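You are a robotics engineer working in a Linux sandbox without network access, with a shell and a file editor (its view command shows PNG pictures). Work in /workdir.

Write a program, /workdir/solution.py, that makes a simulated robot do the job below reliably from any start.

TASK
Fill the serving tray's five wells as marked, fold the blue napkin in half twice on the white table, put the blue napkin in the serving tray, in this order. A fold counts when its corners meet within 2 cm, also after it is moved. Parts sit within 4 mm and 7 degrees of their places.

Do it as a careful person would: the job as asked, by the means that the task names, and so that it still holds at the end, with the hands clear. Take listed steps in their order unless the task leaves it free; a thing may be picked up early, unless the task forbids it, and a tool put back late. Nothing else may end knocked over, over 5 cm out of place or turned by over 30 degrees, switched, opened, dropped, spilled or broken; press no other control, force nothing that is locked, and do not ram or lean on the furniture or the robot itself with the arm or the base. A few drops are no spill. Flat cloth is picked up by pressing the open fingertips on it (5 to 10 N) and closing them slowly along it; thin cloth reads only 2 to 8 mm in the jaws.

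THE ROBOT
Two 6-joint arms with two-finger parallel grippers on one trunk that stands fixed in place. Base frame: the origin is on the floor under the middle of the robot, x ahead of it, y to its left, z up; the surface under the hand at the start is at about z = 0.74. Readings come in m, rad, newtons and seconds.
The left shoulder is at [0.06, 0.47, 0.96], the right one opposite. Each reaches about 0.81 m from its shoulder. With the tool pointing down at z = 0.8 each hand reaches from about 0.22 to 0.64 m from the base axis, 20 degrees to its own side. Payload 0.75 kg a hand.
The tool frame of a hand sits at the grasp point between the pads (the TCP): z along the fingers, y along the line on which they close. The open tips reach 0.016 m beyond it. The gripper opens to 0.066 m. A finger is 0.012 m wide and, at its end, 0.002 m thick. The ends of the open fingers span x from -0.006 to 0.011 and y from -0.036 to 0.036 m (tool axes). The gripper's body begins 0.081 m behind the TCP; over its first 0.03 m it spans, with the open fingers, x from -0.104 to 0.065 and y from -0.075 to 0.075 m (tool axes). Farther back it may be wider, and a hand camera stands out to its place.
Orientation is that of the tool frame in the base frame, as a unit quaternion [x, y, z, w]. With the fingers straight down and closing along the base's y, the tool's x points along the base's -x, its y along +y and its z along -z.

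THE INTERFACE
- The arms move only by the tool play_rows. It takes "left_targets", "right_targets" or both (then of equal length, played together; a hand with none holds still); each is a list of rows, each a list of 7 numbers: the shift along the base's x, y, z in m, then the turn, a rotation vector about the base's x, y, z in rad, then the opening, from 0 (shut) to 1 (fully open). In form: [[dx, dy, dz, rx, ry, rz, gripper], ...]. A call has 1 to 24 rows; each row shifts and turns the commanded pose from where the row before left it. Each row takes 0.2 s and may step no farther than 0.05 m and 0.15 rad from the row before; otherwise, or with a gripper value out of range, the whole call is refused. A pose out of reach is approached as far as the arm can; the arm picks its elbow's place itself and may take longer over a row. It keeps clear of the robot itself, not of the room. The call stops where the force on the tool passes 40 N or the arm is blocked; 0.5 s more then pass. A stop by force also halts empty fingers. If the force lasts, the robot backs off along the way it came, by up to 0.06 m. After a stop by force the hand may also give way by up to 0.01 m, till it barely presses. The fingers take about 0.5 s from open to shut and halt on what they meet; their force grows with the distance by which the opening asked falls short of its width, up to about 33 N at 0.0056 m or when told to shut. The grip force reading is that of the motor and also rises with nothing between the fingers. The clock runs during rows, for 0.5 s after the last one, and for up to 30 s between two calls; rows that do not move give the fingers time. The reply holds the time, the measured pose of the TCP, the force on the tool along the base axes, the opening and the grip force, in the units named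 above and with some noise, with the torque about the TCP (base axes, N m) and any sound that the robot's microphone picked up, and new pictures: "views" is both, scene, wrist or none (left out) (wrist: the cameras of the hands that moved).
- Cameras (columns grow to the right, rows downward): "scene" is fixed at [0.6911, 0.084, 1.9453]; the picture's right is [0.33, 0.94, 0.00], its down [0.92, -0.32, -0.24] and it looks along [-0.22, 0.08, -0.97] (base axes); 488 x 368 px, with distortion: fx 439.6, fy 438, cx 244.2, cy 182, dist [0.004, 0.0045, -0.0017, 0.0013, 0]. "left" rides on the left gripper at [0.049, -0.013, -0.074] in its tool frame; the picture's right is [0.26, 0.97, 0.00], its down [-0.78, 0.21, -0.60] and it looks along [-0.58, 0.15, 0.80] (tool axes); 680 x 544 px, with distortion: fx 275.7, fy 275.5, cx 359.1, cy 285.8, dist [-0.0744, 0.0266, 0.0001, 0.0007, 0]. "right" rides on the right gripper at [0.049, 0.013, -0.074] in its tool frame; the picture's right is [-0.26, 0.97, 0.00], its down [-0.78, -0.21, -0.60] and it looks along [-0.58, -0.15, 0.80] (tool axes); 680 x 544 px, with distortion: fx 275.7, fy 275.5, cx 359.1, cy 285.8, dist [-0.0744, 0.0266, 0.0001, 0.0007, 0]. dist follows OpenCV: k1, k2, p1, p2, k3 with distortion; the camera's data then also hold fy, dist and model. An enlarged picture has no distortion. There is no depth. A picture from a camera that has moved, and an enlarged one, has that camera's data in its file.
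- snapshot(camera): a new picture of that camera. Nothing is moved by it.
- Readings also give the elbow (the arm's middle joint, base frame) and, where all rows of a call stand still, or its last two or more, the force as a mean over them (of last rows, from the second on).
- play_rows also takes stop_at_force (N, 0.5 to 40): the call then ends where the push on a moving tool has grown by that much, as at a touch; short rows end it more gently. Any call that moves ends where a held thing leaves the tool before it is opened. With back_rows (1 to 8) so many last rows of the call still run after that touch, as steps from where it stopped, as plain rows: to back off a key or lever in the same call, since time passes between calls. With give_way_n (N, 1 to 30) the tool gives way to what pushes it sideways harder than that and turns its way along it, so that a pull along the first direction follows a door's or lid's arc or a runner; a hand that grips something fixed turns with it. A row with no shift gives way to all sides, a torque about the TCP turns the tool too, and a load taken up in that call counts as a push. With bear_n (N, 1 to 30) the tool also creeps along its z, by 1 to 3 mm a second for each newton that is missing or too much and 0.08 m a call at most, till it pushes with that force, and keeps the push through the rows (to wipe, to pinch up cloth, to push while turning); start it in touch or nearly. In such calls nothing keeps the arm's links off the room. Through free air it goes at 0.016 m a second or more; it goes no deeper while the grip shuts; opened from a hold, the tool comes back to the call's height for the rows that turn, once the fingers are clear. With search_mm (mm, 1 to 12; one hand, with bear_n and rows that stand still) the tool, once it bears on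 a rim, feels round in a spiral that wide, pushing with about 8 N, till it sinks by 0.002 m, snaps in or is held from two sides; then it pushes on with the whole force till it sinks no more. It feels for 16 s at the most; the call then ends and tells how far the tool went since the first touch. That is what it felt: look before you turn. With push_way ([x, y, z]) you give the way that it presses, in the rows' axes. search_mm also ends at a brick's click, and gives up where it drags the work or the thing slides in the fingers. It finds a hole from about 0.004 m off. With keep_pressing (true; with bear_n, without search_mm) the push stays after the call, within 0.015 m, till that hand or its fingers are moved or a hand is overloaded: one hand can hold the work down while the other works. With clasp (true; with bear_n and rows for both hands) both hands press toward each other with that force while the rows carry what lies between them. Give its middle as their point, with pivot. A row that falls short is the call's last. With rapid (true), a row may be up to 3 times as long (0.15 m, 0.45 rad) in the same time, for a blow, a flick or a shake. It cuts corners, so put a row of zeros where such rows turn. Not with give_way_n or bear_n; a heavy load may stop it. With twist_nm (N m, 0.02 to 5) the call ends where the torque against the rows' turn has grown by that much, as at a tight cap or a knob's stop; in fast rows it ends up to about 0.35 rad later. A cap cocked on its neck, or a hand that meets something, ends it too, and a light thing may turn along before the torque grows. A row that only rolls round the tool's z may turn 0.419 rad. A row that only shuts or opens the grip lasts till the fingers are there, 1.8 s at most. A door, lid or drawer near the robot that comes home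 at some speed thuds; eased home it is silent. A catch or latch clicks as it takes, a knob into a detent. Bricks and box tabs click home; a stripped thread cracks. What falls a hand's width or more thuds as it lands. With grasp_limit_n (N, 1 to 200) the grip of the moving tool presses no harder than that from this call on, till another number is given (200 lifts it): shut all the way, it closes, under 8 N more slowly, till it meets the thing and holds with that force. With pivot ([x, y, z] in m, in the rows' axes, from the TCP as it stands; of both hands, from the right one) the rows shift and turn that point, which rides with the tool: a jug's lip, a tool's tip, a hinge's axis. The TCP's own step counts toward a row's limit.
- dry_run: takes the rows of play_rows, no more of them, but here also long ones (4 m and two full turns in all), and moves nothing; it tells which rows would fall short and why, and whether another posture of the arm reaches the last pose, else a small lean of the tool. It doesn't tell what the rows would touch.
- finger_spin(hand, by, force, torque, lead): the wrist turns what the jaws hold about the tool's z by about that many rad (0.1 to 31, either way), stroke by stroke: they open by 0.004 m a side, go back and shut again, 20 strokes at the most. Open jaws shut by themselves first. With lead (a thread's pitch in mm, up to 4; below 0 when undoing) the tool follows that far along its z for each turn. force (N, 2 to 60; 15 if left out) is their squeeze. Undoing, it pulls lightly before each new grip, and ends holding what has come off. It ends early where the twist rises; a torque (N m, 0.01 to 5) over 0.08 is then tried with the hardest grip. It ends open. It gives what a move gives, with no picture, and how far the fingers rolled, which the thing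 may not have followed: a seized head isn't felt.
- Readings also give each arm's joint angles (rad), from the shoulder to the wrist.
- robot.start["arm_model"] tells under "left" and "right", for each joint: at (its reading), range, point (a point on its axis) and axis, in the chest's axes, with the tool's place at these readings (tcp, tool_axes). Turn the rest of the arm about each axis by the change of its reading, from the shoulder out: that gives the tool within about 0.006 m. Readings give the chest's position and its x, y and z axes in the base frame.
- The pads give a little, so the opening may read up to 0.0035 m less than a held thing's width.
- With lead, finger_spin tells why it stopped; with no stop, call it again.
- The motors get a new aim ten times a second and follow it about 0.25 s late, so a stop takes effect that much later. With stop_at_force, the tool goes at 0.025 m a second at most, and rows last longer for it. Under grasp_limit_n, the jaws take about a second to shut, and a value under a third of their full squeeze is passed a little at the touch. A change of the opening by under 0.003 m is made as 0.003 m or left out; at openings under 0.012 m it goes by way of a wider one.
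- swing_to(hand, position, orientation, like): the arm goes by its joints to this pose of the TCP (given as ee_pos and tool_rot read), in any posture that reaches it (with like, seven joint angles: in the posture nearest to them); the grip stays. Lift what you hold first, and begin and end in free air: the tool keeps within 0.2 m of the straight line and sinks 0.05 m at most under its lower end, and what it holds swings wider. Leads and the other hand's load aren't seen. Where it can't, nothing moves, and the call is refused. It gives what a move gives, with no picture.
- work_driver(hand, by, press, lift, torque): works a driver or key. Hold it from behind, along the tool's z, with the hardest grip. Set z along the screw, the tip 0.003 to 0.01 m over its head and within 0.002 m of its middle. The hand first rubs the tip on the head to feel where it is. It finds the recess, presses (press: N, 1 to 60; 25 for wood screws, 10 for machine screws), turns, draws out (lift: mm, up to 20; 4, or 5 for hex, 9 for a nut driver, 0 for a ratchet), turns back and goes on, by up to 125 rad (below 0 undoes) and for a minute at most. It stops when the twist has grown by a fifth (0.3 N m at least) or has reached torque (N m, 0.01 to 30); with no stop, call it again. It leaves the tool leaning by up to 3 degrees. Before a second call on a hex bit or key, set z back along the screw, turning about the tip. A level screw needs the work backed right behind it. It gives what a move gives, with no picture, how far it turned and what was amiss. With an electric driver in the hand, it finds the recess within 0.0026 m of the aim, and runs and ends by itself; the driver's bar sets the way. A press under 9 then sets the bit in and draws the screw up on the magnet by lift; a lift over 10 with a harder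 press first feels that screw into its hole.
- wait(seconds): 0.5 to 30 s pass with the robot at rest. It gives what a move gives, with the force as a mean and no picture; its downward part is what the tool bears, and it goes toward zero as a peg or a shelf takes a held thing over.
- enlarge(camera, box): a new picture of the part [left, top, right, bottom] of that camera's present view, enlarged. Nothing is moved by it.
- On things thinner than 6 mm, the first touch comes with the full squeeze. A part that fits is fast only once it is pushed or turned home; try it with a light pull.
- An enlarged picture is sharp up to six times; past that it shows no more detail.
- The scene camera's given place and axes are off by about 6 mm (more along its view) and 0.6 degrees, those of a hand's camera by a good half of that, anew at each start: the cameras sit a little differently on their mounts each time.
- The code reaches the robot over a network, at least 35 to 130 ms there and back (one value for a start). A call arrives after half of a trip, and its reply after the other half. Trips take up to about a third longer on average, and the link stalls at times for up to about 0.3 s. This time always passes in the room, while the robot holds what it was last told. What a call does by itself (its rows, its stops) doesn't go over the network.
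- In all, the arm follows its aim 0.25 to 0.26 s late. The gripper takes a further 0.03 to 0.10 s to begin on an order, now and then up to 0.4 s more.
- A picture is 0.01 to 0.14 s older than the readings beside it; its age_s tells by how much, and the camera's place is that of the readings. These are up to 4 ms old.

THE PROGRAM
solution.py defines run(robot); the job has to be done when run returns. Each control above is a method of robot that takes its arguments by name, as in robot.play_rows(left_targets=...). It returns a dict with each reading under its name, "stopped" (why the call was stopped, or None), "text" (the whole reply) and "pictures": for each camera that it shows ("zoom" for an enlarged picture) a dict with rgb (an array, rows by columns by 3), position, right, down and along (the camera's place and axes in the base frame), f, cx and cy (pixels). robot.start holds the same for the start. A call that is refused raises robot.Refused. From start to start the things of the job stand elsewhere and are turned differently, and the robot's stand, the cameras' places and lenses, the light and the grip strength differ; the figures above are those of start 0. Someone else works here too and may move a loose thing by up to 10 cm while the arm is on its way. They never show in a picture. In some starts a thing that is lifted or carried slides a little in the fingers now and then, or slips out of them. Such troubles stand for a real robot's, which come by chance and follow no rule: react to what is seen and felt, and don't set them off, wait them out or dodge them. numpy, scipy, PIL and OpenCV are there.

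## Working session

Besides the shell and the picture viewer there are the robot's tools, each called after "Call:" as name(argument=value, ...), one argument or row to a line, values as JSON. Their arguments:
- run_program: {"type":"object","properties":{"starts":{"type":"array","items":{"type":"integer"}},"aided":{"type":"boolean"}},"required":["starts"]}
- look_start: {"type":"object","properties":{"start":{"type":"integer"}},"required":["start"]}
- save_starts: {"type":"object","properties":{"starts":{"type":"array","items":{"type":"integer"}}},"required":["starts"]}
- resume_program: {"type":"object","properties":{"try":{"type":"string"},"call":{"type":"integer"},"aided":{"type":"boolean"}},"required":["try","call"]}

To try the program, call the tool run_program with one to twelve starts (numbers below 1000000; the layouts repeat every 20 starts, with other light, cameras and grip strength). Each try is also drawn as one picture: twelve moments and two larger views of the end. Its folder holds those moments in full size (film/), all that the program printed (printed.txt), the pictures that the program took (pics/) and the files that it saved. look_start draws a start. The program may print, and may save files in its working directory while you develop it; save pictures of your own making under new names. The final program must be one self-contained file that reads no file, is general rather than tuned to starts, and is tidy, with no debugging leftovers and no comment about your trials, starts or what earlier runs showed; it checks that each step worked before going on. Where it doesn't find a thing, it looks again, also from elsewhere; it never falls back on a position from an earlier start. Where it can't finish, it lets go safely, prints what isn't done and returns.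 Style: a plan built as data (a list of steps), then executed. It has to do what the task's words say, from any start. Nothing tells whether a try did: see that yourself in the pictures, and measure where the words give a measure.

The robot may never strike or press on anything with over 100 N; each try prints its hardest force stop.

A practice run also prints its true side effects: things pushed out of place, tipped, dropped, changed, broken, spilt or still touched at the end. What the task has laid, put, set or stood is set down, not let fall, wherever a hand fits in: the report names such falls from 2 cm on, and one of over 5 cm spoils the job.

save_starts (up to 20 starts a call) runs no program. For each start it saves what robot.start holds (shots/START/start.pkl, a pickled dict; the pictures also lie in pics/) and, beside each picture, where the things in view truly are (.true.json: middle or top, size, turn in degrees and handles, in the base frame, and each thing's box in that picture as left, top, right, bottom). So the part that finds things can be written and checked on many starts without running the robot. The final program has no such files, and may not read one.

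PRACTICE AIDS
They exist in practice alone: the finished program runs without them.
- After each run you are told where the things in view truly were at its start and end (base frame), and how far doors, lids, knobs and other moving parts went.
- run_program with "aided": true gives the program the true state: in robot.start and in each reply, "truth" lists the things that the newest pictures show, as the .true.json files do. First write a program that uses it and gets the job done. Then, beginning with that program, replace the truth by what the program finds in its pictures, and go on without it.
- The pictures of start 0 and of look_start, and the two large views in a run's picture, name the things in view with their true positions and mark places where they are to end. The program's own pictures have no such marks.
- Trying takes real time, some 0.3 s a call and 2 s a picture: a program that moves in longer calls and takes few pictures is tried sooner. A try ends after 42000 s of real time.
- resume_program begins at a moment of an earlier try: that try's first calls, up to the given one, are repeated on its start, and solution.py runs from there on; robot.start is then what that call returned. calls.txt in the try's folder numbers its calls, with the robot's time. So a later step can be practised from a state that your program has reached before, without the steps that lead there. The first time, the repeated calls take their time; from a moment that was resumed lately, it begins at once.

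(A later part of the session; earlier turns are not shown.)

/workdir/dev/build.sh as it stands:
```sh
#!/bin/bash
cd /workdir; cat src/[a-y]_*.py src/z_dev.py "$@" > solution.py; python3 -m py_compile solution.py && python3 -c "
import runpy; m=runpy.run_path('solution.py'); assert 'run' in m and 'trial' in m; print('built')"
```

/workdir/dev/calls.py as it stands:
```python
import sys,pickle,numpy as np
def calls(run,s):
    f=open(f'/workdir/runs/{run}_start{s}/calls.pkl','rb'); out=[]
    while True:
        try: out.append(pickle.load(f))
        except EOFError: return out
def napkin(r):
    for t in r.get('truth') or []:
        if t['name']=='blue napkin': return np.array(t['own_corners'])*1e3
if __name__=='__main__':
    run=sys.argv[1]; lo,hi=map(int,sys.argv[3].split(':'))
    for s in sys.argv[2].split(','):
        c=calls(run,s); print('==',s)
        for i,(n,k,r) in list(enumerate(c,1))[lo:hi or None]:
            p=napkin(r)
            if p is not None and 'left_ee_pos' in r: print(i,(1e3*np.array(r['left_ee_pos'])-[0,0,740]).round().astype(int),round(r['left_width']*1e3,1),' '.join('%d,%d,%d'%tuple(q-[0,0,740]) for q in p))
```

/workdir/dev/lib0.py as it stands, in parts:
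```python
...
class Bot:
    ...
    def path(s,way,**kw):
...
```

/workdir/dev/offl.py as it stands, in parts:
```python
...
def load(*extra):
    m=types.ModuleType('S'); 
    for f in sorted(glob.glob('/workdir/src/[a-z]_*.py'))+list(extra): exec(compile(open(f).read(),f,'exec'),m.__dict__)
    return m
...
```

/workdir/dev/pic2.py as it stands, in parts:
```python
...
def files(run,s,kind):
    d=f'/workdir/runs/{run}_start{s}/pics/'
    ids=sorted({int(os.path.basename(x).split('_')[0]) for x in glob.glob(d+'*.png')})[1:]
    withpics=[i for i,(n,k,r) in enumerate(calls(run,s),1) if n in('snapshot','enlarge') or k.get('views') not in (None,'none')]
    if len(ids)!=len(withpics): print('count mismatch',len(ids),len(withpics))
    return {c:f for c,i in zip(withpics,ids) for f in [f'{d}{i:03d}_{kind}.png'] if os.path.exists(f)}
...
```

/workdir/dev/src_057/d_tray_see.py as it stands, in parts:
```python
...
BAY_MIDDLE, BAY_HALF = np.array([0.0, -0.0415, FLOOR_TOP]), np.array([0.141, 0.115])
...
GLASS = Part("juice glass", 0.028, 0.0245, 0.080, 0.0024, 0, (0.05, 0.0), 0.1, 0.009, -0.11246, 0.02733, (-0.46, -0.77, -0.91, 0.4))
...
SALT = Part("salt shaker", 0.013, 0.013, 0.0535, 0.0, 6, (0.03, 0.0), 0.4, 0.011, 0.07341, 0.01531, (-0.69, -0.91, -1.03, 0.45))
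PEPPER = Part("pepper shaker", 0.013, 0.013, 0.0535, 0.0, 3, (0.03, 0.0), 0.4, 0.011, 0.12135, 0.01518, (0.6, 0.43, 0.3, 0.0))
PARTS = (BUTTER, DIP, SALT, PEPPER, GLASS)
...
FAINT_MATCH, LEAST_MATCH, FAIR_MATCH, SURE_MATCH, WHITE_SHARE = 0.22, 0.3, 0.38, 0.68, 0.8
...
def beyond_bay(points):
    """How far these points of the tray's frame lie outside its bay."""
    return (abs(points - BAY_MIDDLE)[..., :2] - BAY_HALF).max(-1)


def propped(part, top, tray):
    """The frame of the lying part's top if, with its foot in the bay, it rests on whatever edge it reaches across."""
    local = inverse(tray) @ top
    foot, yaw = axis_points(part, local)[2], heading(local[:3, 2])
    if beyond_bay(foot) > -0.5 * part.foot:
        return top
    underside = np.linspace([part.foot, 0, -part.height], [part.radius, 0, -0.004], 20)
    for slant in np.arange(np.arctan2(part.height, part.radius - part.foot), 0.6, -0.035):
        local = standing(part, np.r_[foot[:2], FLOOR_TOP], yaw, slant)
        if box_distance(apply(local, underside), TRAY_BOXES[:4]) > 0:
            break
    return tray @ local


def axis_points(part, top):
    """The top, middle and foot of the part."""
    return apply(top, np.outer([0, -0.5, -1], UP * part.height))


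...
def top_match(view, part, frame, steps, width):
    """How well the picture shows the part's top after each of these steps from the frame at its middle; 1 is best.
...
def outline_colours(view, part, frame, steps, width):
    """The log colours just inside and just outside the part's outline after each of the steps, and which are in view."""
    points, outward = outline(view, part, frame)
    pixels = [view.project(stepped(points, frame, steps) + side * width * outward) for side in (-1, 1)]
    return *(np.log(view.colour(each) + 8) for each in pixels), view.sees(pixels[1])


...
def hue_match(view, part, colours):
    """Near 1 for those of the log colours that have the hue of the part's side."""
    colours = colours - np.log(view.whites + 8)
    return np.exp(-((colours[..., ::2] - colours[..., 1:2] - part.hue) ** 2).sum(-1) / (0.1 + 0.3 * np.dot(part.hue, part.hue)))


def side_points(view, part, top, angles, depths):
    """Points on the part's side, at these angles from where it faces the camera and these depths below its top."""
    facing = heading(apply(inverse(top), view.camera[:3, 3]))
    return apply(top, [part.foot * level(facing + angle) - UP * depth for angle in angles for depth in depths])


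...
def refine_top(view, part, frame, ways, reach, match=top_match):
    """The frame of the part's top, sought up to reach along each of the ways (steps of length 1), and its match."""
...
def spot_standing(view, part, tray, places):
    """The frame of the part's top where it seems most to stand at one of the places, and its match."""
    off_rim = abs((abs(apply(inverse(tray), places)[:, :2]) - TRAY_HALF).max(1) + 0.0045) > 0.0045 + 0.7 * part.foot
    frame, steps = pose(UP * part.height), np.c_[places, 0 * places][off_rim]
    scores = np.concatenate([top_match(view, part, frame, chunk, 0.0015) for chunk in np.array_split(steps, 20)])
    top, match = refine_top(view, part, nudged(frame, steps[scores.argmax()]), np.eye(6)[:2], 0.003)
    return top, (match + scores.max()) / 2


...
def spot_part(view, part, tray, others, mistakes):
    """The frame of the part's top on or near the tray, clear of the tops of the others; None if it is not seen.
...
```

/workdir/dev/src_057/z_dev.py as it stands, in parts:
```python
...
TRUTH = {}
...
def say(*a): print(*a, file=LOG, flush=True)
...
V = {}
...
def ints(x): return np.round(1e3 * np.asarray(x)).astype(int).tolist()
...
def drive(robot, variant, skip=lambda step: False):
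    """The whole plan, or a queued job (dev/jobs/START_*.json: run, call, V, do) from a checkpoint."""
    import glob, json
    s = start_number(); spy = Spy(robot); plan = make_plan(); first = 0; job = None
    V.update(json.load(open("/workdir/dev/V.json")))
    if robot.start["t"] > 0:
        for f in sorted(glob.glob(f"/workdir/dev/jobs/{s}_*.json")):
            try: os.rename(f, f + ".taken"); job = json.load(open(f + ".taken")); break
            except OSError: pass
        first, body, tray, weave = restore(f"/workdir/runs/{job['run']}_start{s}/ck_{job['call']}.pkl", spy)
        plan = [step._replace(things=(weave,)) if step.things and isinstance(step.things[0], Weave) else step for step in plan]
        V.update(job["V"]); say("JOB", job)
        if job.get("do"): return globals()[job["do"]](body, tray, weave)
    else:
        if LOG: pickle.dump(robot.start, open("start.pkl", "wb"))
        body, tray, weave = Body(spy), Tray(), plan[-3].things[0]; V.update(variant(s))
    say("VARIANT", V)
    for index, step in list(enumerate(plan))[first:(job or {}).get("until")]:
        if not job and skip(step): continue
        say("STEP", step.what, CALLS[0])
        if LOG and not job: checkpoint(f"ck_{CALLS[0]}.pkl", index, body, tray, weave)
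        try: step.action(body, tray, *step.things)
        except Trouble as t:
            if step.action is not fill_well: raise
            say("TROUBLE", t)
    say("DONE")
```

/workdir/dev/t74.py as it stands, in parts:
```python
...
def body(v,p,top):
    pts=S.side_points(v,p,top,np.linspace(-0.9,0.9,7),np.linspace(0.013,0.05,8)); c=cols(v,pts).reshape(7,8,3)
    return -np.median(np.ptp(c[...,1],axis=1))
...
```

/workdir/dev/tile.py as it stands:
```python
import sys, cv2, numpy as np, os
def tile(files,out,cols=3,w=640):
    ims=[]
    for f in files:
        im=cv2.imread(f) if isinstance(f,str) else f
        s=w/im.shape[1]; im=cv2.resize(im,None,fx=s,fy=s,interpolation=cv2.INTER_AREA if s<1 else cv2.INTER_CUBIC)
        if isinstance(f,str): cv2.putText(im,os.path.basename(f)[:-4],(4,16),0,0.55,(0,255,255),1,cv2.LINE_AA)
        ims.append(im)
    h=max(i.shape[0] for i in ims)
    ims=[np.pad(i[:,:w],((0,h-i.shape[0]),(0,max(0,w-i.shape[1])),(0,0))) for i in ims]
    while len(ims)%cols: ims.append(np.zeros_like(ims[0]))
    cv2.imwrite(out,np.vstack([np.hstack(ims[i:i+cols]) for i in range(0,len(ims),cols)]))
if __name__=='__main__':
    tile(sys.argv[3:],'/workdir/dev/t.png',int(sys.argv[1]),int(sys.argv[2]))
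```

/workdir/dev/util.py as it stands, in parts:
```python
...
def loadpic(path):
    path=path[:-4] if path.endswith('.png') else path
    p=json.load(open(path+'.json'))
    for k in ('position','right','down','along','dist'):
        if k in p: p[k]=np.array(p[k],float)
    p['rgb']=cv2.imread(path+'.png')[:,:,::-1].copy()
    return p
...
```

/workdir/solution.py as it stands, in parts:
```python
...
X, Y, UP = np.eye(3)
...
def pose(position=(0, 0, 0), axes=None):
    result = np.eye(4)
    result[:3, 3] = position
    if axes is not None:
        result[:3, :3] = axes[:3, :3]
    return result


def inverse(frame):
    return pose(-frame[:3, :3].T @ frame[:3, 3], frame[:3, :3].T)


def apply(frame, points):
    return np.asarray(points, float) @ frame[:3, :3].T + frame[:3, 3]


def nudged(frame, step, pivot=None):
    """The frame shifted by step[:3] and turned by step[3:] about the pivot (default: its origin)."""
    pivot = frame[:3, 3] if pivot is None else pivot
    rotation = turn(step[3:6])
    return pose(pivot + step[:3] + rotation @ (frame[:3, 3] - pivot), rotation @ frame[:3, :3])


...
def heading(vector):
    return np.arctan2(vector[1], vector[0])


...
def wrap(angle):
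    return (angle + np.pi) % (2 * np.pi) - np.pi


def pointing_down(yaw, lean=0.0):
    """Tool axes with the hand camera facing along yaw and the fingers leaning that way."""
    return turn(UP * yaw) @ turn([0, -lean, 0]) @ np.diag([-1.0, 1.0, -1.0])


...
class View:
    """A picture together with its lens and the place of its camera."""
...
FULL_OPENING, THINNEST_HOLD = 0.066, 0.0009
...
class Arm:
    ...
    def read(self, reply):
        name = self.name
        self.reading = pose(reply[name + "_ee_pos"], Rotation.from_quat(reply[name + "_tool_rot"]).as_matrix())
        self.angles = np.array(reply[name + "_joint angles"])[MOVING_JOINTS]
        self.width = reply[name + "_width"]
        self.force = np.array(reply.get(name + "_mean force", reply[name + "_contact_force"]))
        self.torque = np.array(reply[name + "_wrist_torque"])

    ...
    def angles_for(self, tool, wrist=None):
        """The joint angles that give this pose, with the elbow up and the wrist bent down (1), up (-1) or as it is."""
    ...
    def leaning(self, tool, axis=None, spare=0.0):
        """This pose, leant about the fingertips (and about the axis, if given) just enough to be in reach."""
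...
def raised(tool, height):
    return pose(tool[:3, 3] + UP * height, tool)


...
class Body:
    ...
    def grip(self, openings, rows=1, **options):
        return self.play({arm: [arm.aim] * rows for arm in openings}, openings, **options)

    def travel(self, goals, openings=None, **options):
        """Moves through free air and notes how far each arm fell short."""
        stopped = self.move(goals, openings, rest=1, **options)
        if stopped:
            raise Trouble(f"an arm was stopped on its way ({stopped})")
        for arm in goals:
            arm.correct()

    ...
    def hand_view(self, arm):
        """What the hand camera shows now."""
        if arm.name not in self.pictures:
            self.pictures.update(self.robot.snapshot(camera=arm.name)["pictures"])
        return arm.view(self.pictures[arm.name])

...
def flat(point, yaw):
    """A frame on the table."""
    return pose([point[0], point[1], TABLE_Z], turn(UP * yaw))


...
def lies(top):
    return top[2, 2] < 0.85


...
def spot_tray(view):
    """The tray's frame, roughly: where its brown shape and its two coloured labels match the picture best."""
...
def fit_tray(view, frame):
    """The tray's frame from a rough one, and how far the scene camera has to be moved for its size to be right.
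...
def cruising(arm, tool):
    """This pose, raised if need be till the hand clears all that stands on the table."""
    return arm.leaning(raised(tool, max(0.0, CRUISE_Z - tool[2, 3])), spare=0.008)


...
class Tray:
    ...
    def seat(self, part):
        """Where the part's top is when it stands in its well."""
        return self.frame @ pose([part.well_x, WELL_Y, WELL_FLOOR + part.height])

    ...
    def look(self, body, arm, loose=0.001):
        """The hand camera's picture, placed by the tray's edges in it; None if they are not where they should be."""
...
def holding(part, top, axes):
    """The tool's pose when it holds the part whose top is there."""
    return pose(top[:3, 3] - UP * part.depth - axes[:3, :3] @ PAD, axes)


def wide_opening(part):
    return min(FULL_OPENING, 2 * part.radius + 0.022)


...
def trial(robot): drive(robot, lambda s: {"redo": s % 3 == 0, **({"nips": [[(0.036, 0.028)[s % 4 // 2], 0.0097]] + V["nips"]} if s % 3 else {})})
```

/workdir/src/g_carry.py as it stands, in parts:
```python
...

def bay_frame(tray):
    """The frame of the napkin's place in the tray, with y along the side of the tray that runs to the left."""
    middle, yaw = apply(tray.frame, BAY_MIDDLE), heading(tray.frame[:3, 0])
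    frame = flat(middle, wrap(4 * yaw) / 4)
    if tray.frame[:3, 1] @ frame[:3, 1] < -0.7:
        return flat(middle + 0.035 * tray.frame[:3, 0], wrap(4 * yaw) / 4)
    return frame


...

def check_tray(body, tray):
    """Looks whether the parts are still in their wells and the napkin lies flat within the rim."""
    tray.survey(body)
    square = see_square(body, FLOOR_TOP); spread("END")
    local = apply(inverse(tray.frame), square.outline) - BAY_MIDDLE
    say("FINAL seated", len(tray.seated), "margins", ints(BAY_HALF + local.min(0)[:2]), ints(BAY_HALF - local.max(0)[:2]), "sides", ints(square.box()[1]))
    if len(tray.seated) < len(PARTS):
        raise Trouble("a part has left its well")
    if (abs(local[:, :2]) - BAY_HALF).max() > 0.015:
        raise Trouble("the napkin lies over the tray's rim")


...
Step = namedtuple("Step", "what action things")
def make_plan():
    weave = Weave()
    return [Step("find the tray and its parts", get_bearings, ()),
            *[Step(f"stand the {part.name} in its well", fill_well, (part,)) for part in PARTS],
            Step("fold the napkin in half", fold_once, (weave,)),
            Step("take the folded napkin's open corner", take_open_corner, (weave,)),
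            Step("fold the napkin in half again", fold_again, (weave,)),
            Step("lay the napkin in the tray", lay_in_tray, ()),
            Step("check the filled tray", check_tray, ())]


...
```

View /workdir/dev/t.png

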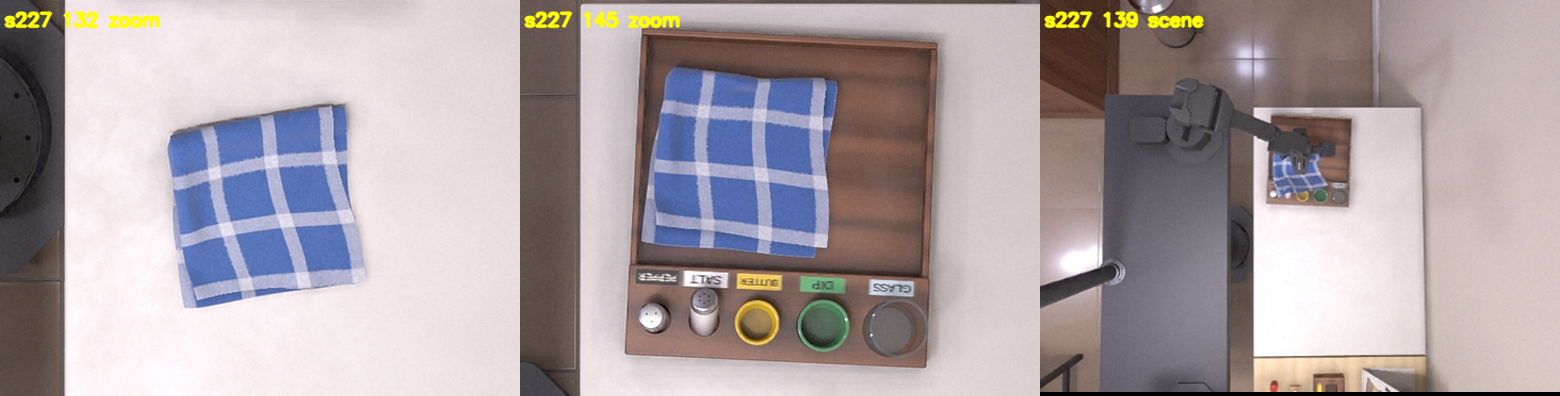

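```bash
cd /workdir && python3 - <<'EOF'
p='src/d_tray_see.py'; t=open(p).read()
t=t.replace('''def side_points(view''','''def tint_match(view, part, frame, steps):
    """What the glass adds to its match after each of the steps by greying the brown tray; in dim light its rim is faint."""
    if part is not GLASS:
        return np.zeros(len(steps))
    inner, outer, _ = outline_colours(view, part, frame, steps, 0.003)
    browner = (outer - inner) @ [1, -0.5, -0.5]
    return 0.4 * (np.tanh(browner / 0.08) * hue_match(view, part, inner)).mean(1) - 0.1


def side_points(view''',1)
t=t.replace('''    frame, steps = pose(UP * part.height), np.c_[places, 0 * places][off_rim]
    scores = np.concatenate([top_match(view, part, frame, chunk, 0.0015) for chunk in np.array_split(steps, 20)])
    top, match = refine_top(view, part, nudged(frame, steps[scores.argmax()]), np.eye(6)[:2], 0.003)
    return top, (match + scores.max()) / 2
''','''    frame, steps = pose(tray[:3, 3] + UP * part.height), np.c_[places - tray[:3, 3], 0 * places][off_rim]
    scores, tints = np.concatenate([[top_match(view, part, frame, chunk, 0.0015), tint_match(view, part, frame, chunk)]
                                    for chunk in np.array_split(steps, 20)], 1)
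    best = np.argmax(scores + tints)
    top, match = refine_top(view, part, nudged(frame, steps[best]), np.eye(6)[:2], 0.003)
    return top, (match + scores[best]) / 2
''')
t=t.replace('''            local = inverse(tray) @ top
            beyond = beyond_bay(axis_points(part, local))
''','''            match += tint_match(view, part, top, np.zeros((1, 6)))[0]
            local = inverse(tray) @ top
            beyond = beyond_bay(axis_points(part, local))
''')
open(p,'w').write(t)
p='src/g_carry.py'; t=open(p).read()
t=t.replace('''def bay_frame(tray):
    """The frame of the napkin's place in the tray, with y along the side of the tray that runs to the left."""
    middle, yaw = apply(tray.frame, BAY_MIDDLE), heading(tray.frame[:3, 0])
    frame = flat(middle, wrap(4 * yaw) / 4)
    if tray.frame[:3, 1] @ frame[:3, 1] < -0.7:
        return flat(middle + 0.035 * tray.frame[:3, 0], wrap(4 * yaw) / 4)
    return frame
''','''def crosses_wells(tray):
    """Whether the row of wells lies to the right of the bay, so that the napkin has to pass over it."""
    return tray.frame[1, 1] < -np.sqrt(0.5)


def bay_frame(tray):
    """The frame of the napkin's place in the tray, with y along the side of the tray that runs to the left.

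    A napkin that passes over the wells keeps away from the tall glass.
    """
    middle = apply(tray.frame, BAY_MIDDLE + 0.035 * X * crosses_wells(tray))
    return flat(middle, wrap(4 * heading(tray.frame[:3, 0])) / 4)
''')
t=t.replace('''def check_tray(body''','''def straighten(body, tray, part):
    """If the napkin has left the shaker leaning in its well, closes the fingers loosely round it, which rights it."""
    if not crosses_wells(tray):
        return
    arm, top, way = body.left, tray.seat(part), -tray.frame[:3, 1]
    tools = [holding(part, top, pointing_down(heading(way) + side * np.pi / 2)) for side in (-1, 1)]
    tool = arm.leaning(min(tools, key=lambda tool: abs(arm.angles_for(tool)[5])), way, 0.012)
    aside = pose(0.01 * way) @ tool
    for _ in range(3):
        body.travel({arm: [cruising(arm, arm.tool), cruising(arm, tool), raised(aside, 0.045)]}, {arm: FULL_OPENING}, views="wrist")
        view = tray.look(body, arm) or body.hand_view(arm); say("UPRIGHT?", part.name, [round(refine_top(view, part, top, np.eye(6)[:2], 0.003, m)[1], 2) for m in (top_match, close_match)], TRUTH and [t["tilt"] for n, t in TRUTH.items() if n.endswith(part.name) and "tilt" in t])
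        if refine_top(view, part, top, np.eye(6)[:2], 0.003, close_match)[1] > FAIR_MATCH and not V.pop("pat", 0):
            return
        body.travel({arm: aside}, step=0.012)
        body.travel({arm: tool}, {arm: 2 * part.radius + 0.003}, step=0.003, views="wrist")
        body.grip({arm: wide_opening(part)}, rows=2)


def check_tray(body''')
t=t.replace('''            Step("check the filled tray"''','''            *[Step(f"see that the {part.name} still stands upright", straighten, (part,)) for part in (SALT, PEPPER)],
            Step("check the filled tray"''')
open(p,'w').write(t)
p='src/z_dev.py'; t=open(p).read()
t=t.replace("plan[-3].things[0]","plan[6].things[0]")
open(p,'w').write(t)
open('dev/e27.py','w').write('''def trial(robot): drive(robot, lambda s: {"pat": s % 3 == 0})
''')
EOF
dev/build.sh dev/e27.py; cat > dev/t92.py <<'EOF'
"""the whole part search on the first tray pictures"""
import sys,runpy,pickle,os,time; sys.path.insert(0,'dev')
import numpy as np
from util import loadpic
M=runpy.run_path('solution.py'); globals().update({k:v for k,v in M.items() if not k.startswith('__')})
N=[]; spot_part.__globals__['note']=lambda *a:N.append(a)
D=pickle.load(open('dev/trays.pkl','rb'))
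for s in [236,81,4,131,78,41,3,200,202]+list(D)[::12]:
    f,tray,shift=D[s]; view=View(loadpic(f)); view.camera[:3,3]+=shift; tops={}; t0=time.time()
    for part in PARTS:
        N.clear(); top=spot_part(view,part,tray,tops,[])
        if top is not None: tops[part]=top
    print(s,ints(apply(inverse(tray),top[:3,3])),[n[4] for n in N if n[0]=='spotted'],round(time.time()-t0,1))
EOF
python3 dev/t92.py; grep -l "glass has fallen" runs/*/printed.txt
```

```text
built
236 [85, -11, 86] [np.float64(0.53), np.float64(0.1), np.float64(0.24), np.float64(0.41)] 9.3
81 [85, -10, 86] [np.float64(0.67), np.float64(0.08), np.float64(0.19), np.float64(0.42)] 8.8
4 [86, -11, 86] [np.float64(0.65), np.float64(0.16), np.float64(0.28), np.float64(0.12)] 7.3
131 [84, -8, 86] [np.float64(0.76)] 8.5
78 [84, -11, 86] [np.float64(0.68), np.float64(0.45), np.float64(0.24), np.float64(0.38)] 10.1
41 [85, -11, 86] [np.float64(0.69)] 2.1
3 [85, -10, 86] [np.float64(0.66), np.float64(0.15), np.float64(0.18), np.float64(0.31)] 8.6
200 [84, -9, 86] [np.float64(0.79)] 9.7
202 [85, -11, 86] [np.float64(0.73)] 0.9
239 [85, -10, 86] [np.float64(1.02)] 0.9
226 [85, -10, 86] [np.float64(1.01)] 1.0
211 [86, -10, 86] [np.float64(0.99)] 2.1
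7 [85, -10, 86] [np.float64(1.04)] 2.1
154 [85, -9, 86] [np.float64(0.92)] 0.9
83 [85, -9, 86] [np.float64(0.93)] 0.9
56 [85, -11, 86] [np.float64(1.03)] 0.9
8 [85, -10, 86] [np.float64(0.95)] 0.9
18 [84, -10, 86] [np.float64(1.05)] 0.9
71 [85, -10, 86] [np.float64(0.97)] 2.1
40 [84, -10, 86] [np.float64(0.96)] 1.1
runs/049_start1/printed.txt
runs/049_start14/printed.txt
runs/049_start17/printed.txt
runs/049_start3/printed.txt
runs/049_start4/printed.txt
runs/049_start5/printed.txt
runs/050_start4/printed.txt
runs/051_start10/printed.txt
runs/051_start13/printed.txt
runs/051_start7/printed.txt
runs/052_start25/printed.txt
runs/055_start10/printed.txt
runs/055_start13/printed.txt
runs/055_start7/printed.txt
```

```bash
cd /workdir && cat > dev/t93.py <<'EOF'
"""the glass search on the tray pictures in which it lies"""
import sys,runpy,pickle,os,time,glob,re; sys.path.insert(0,'dev')
import numpy as np
from util import loadpic
from pic2 import files
from calls import calls
M=runpy.run_path('solution.py'); globals().update({k:v for k,v in M.items() if not k.startswith('__')})
N=[]; spot_part.__globals__['note']=lambda *a:N.append(a)
for d in sorted(glob.glob('runs/0[45]*_start*/printed.txt')):
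    if 'glass has fallen' not in open(d).read(): continue
    run,s=d.split('/')[1].split('_start'); C=calls(run,s); Z=files(run,s,'zoom'); S=files(run,s,'scene'); n=0
    for c,f in Z.items():
        t=next((t for t in C[c-1][2].get('truth') or [] if t['name']=='juice glass'),None)
        if t is None or t['tilt']<45 or c-1 not in S or n>=2: continue
        n+=1; view=View(loadpic(f)); found=fit_tray(view,spot_tray(View(loadpic(S[c-1]))))
        if not found: continue
        tray=found[0]; view.camera[:3,3]+=found[1]; tops={}
        for part in PARTS:
            N.clear(); top=spot_part(view,part,tray,tops,[])
            if top is not None: tops[part]=top
        print(run,s,c,t['tilt'],top is not None and (lies(top),ints(axis_points(GLASS,top)[1]-t['centre'])),[float(n[4]) for n in N if n[0]=='spotted'])
EOF
python3 dev/t93.py
```

```text
049 1 202 88 (np.True_, [4, -11, -1]) [0.26, 0.85]
049 14 15 88 (np.True_, [-7, -9, -1]) [0.24, 0.85]
049 14 27 88 (np.True_, [-7, -8, -1]) [0.26, 0.85]
049 4 125 62 (np.True_, [6, 8, 1]) [0.21, 0.33, 0.25, 0.09]
049 5 15 72 (np.True_, [9, 15, 2]) [0.41, 0.61, 0.14, 0.34]
049 5 27 72 (np.True_, [9, 14, 2]) [0.41, 0.6, 0.15, 0.35]
050 4 103 88 (np.True_, [6, 8, -1]) [0.23, 0.62, 0.26, 0.26]
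051 10 150 88 (np.True_, [-10, -18, -1]) [0.28, 0.85]
051 13 136 88 (np.True_, [-14, 18, -1]) [0.37, 0.87]
051 7 149 88 (np.True_, [-6, 0, -1]) [0.32, 0.76]
052 25 138 88 (np.True_, [2, 9, 9]) [0.3, 0.63, 0.15, 0.39]
052 25 148 88 (np.True_, [2, 10, 9]) [0.3, 0.62, 0.14, 0.39]
055 10 314 88 (np.True_, [-11, -17, -1]) [0.24, 0.81]
055 13 115 88 (np.True_, [-13, 19, -1]) [0.32, 0.88]
055 7 135 88 (np.True_, [-5, -2, -1]) [0.35, 0.77]
```

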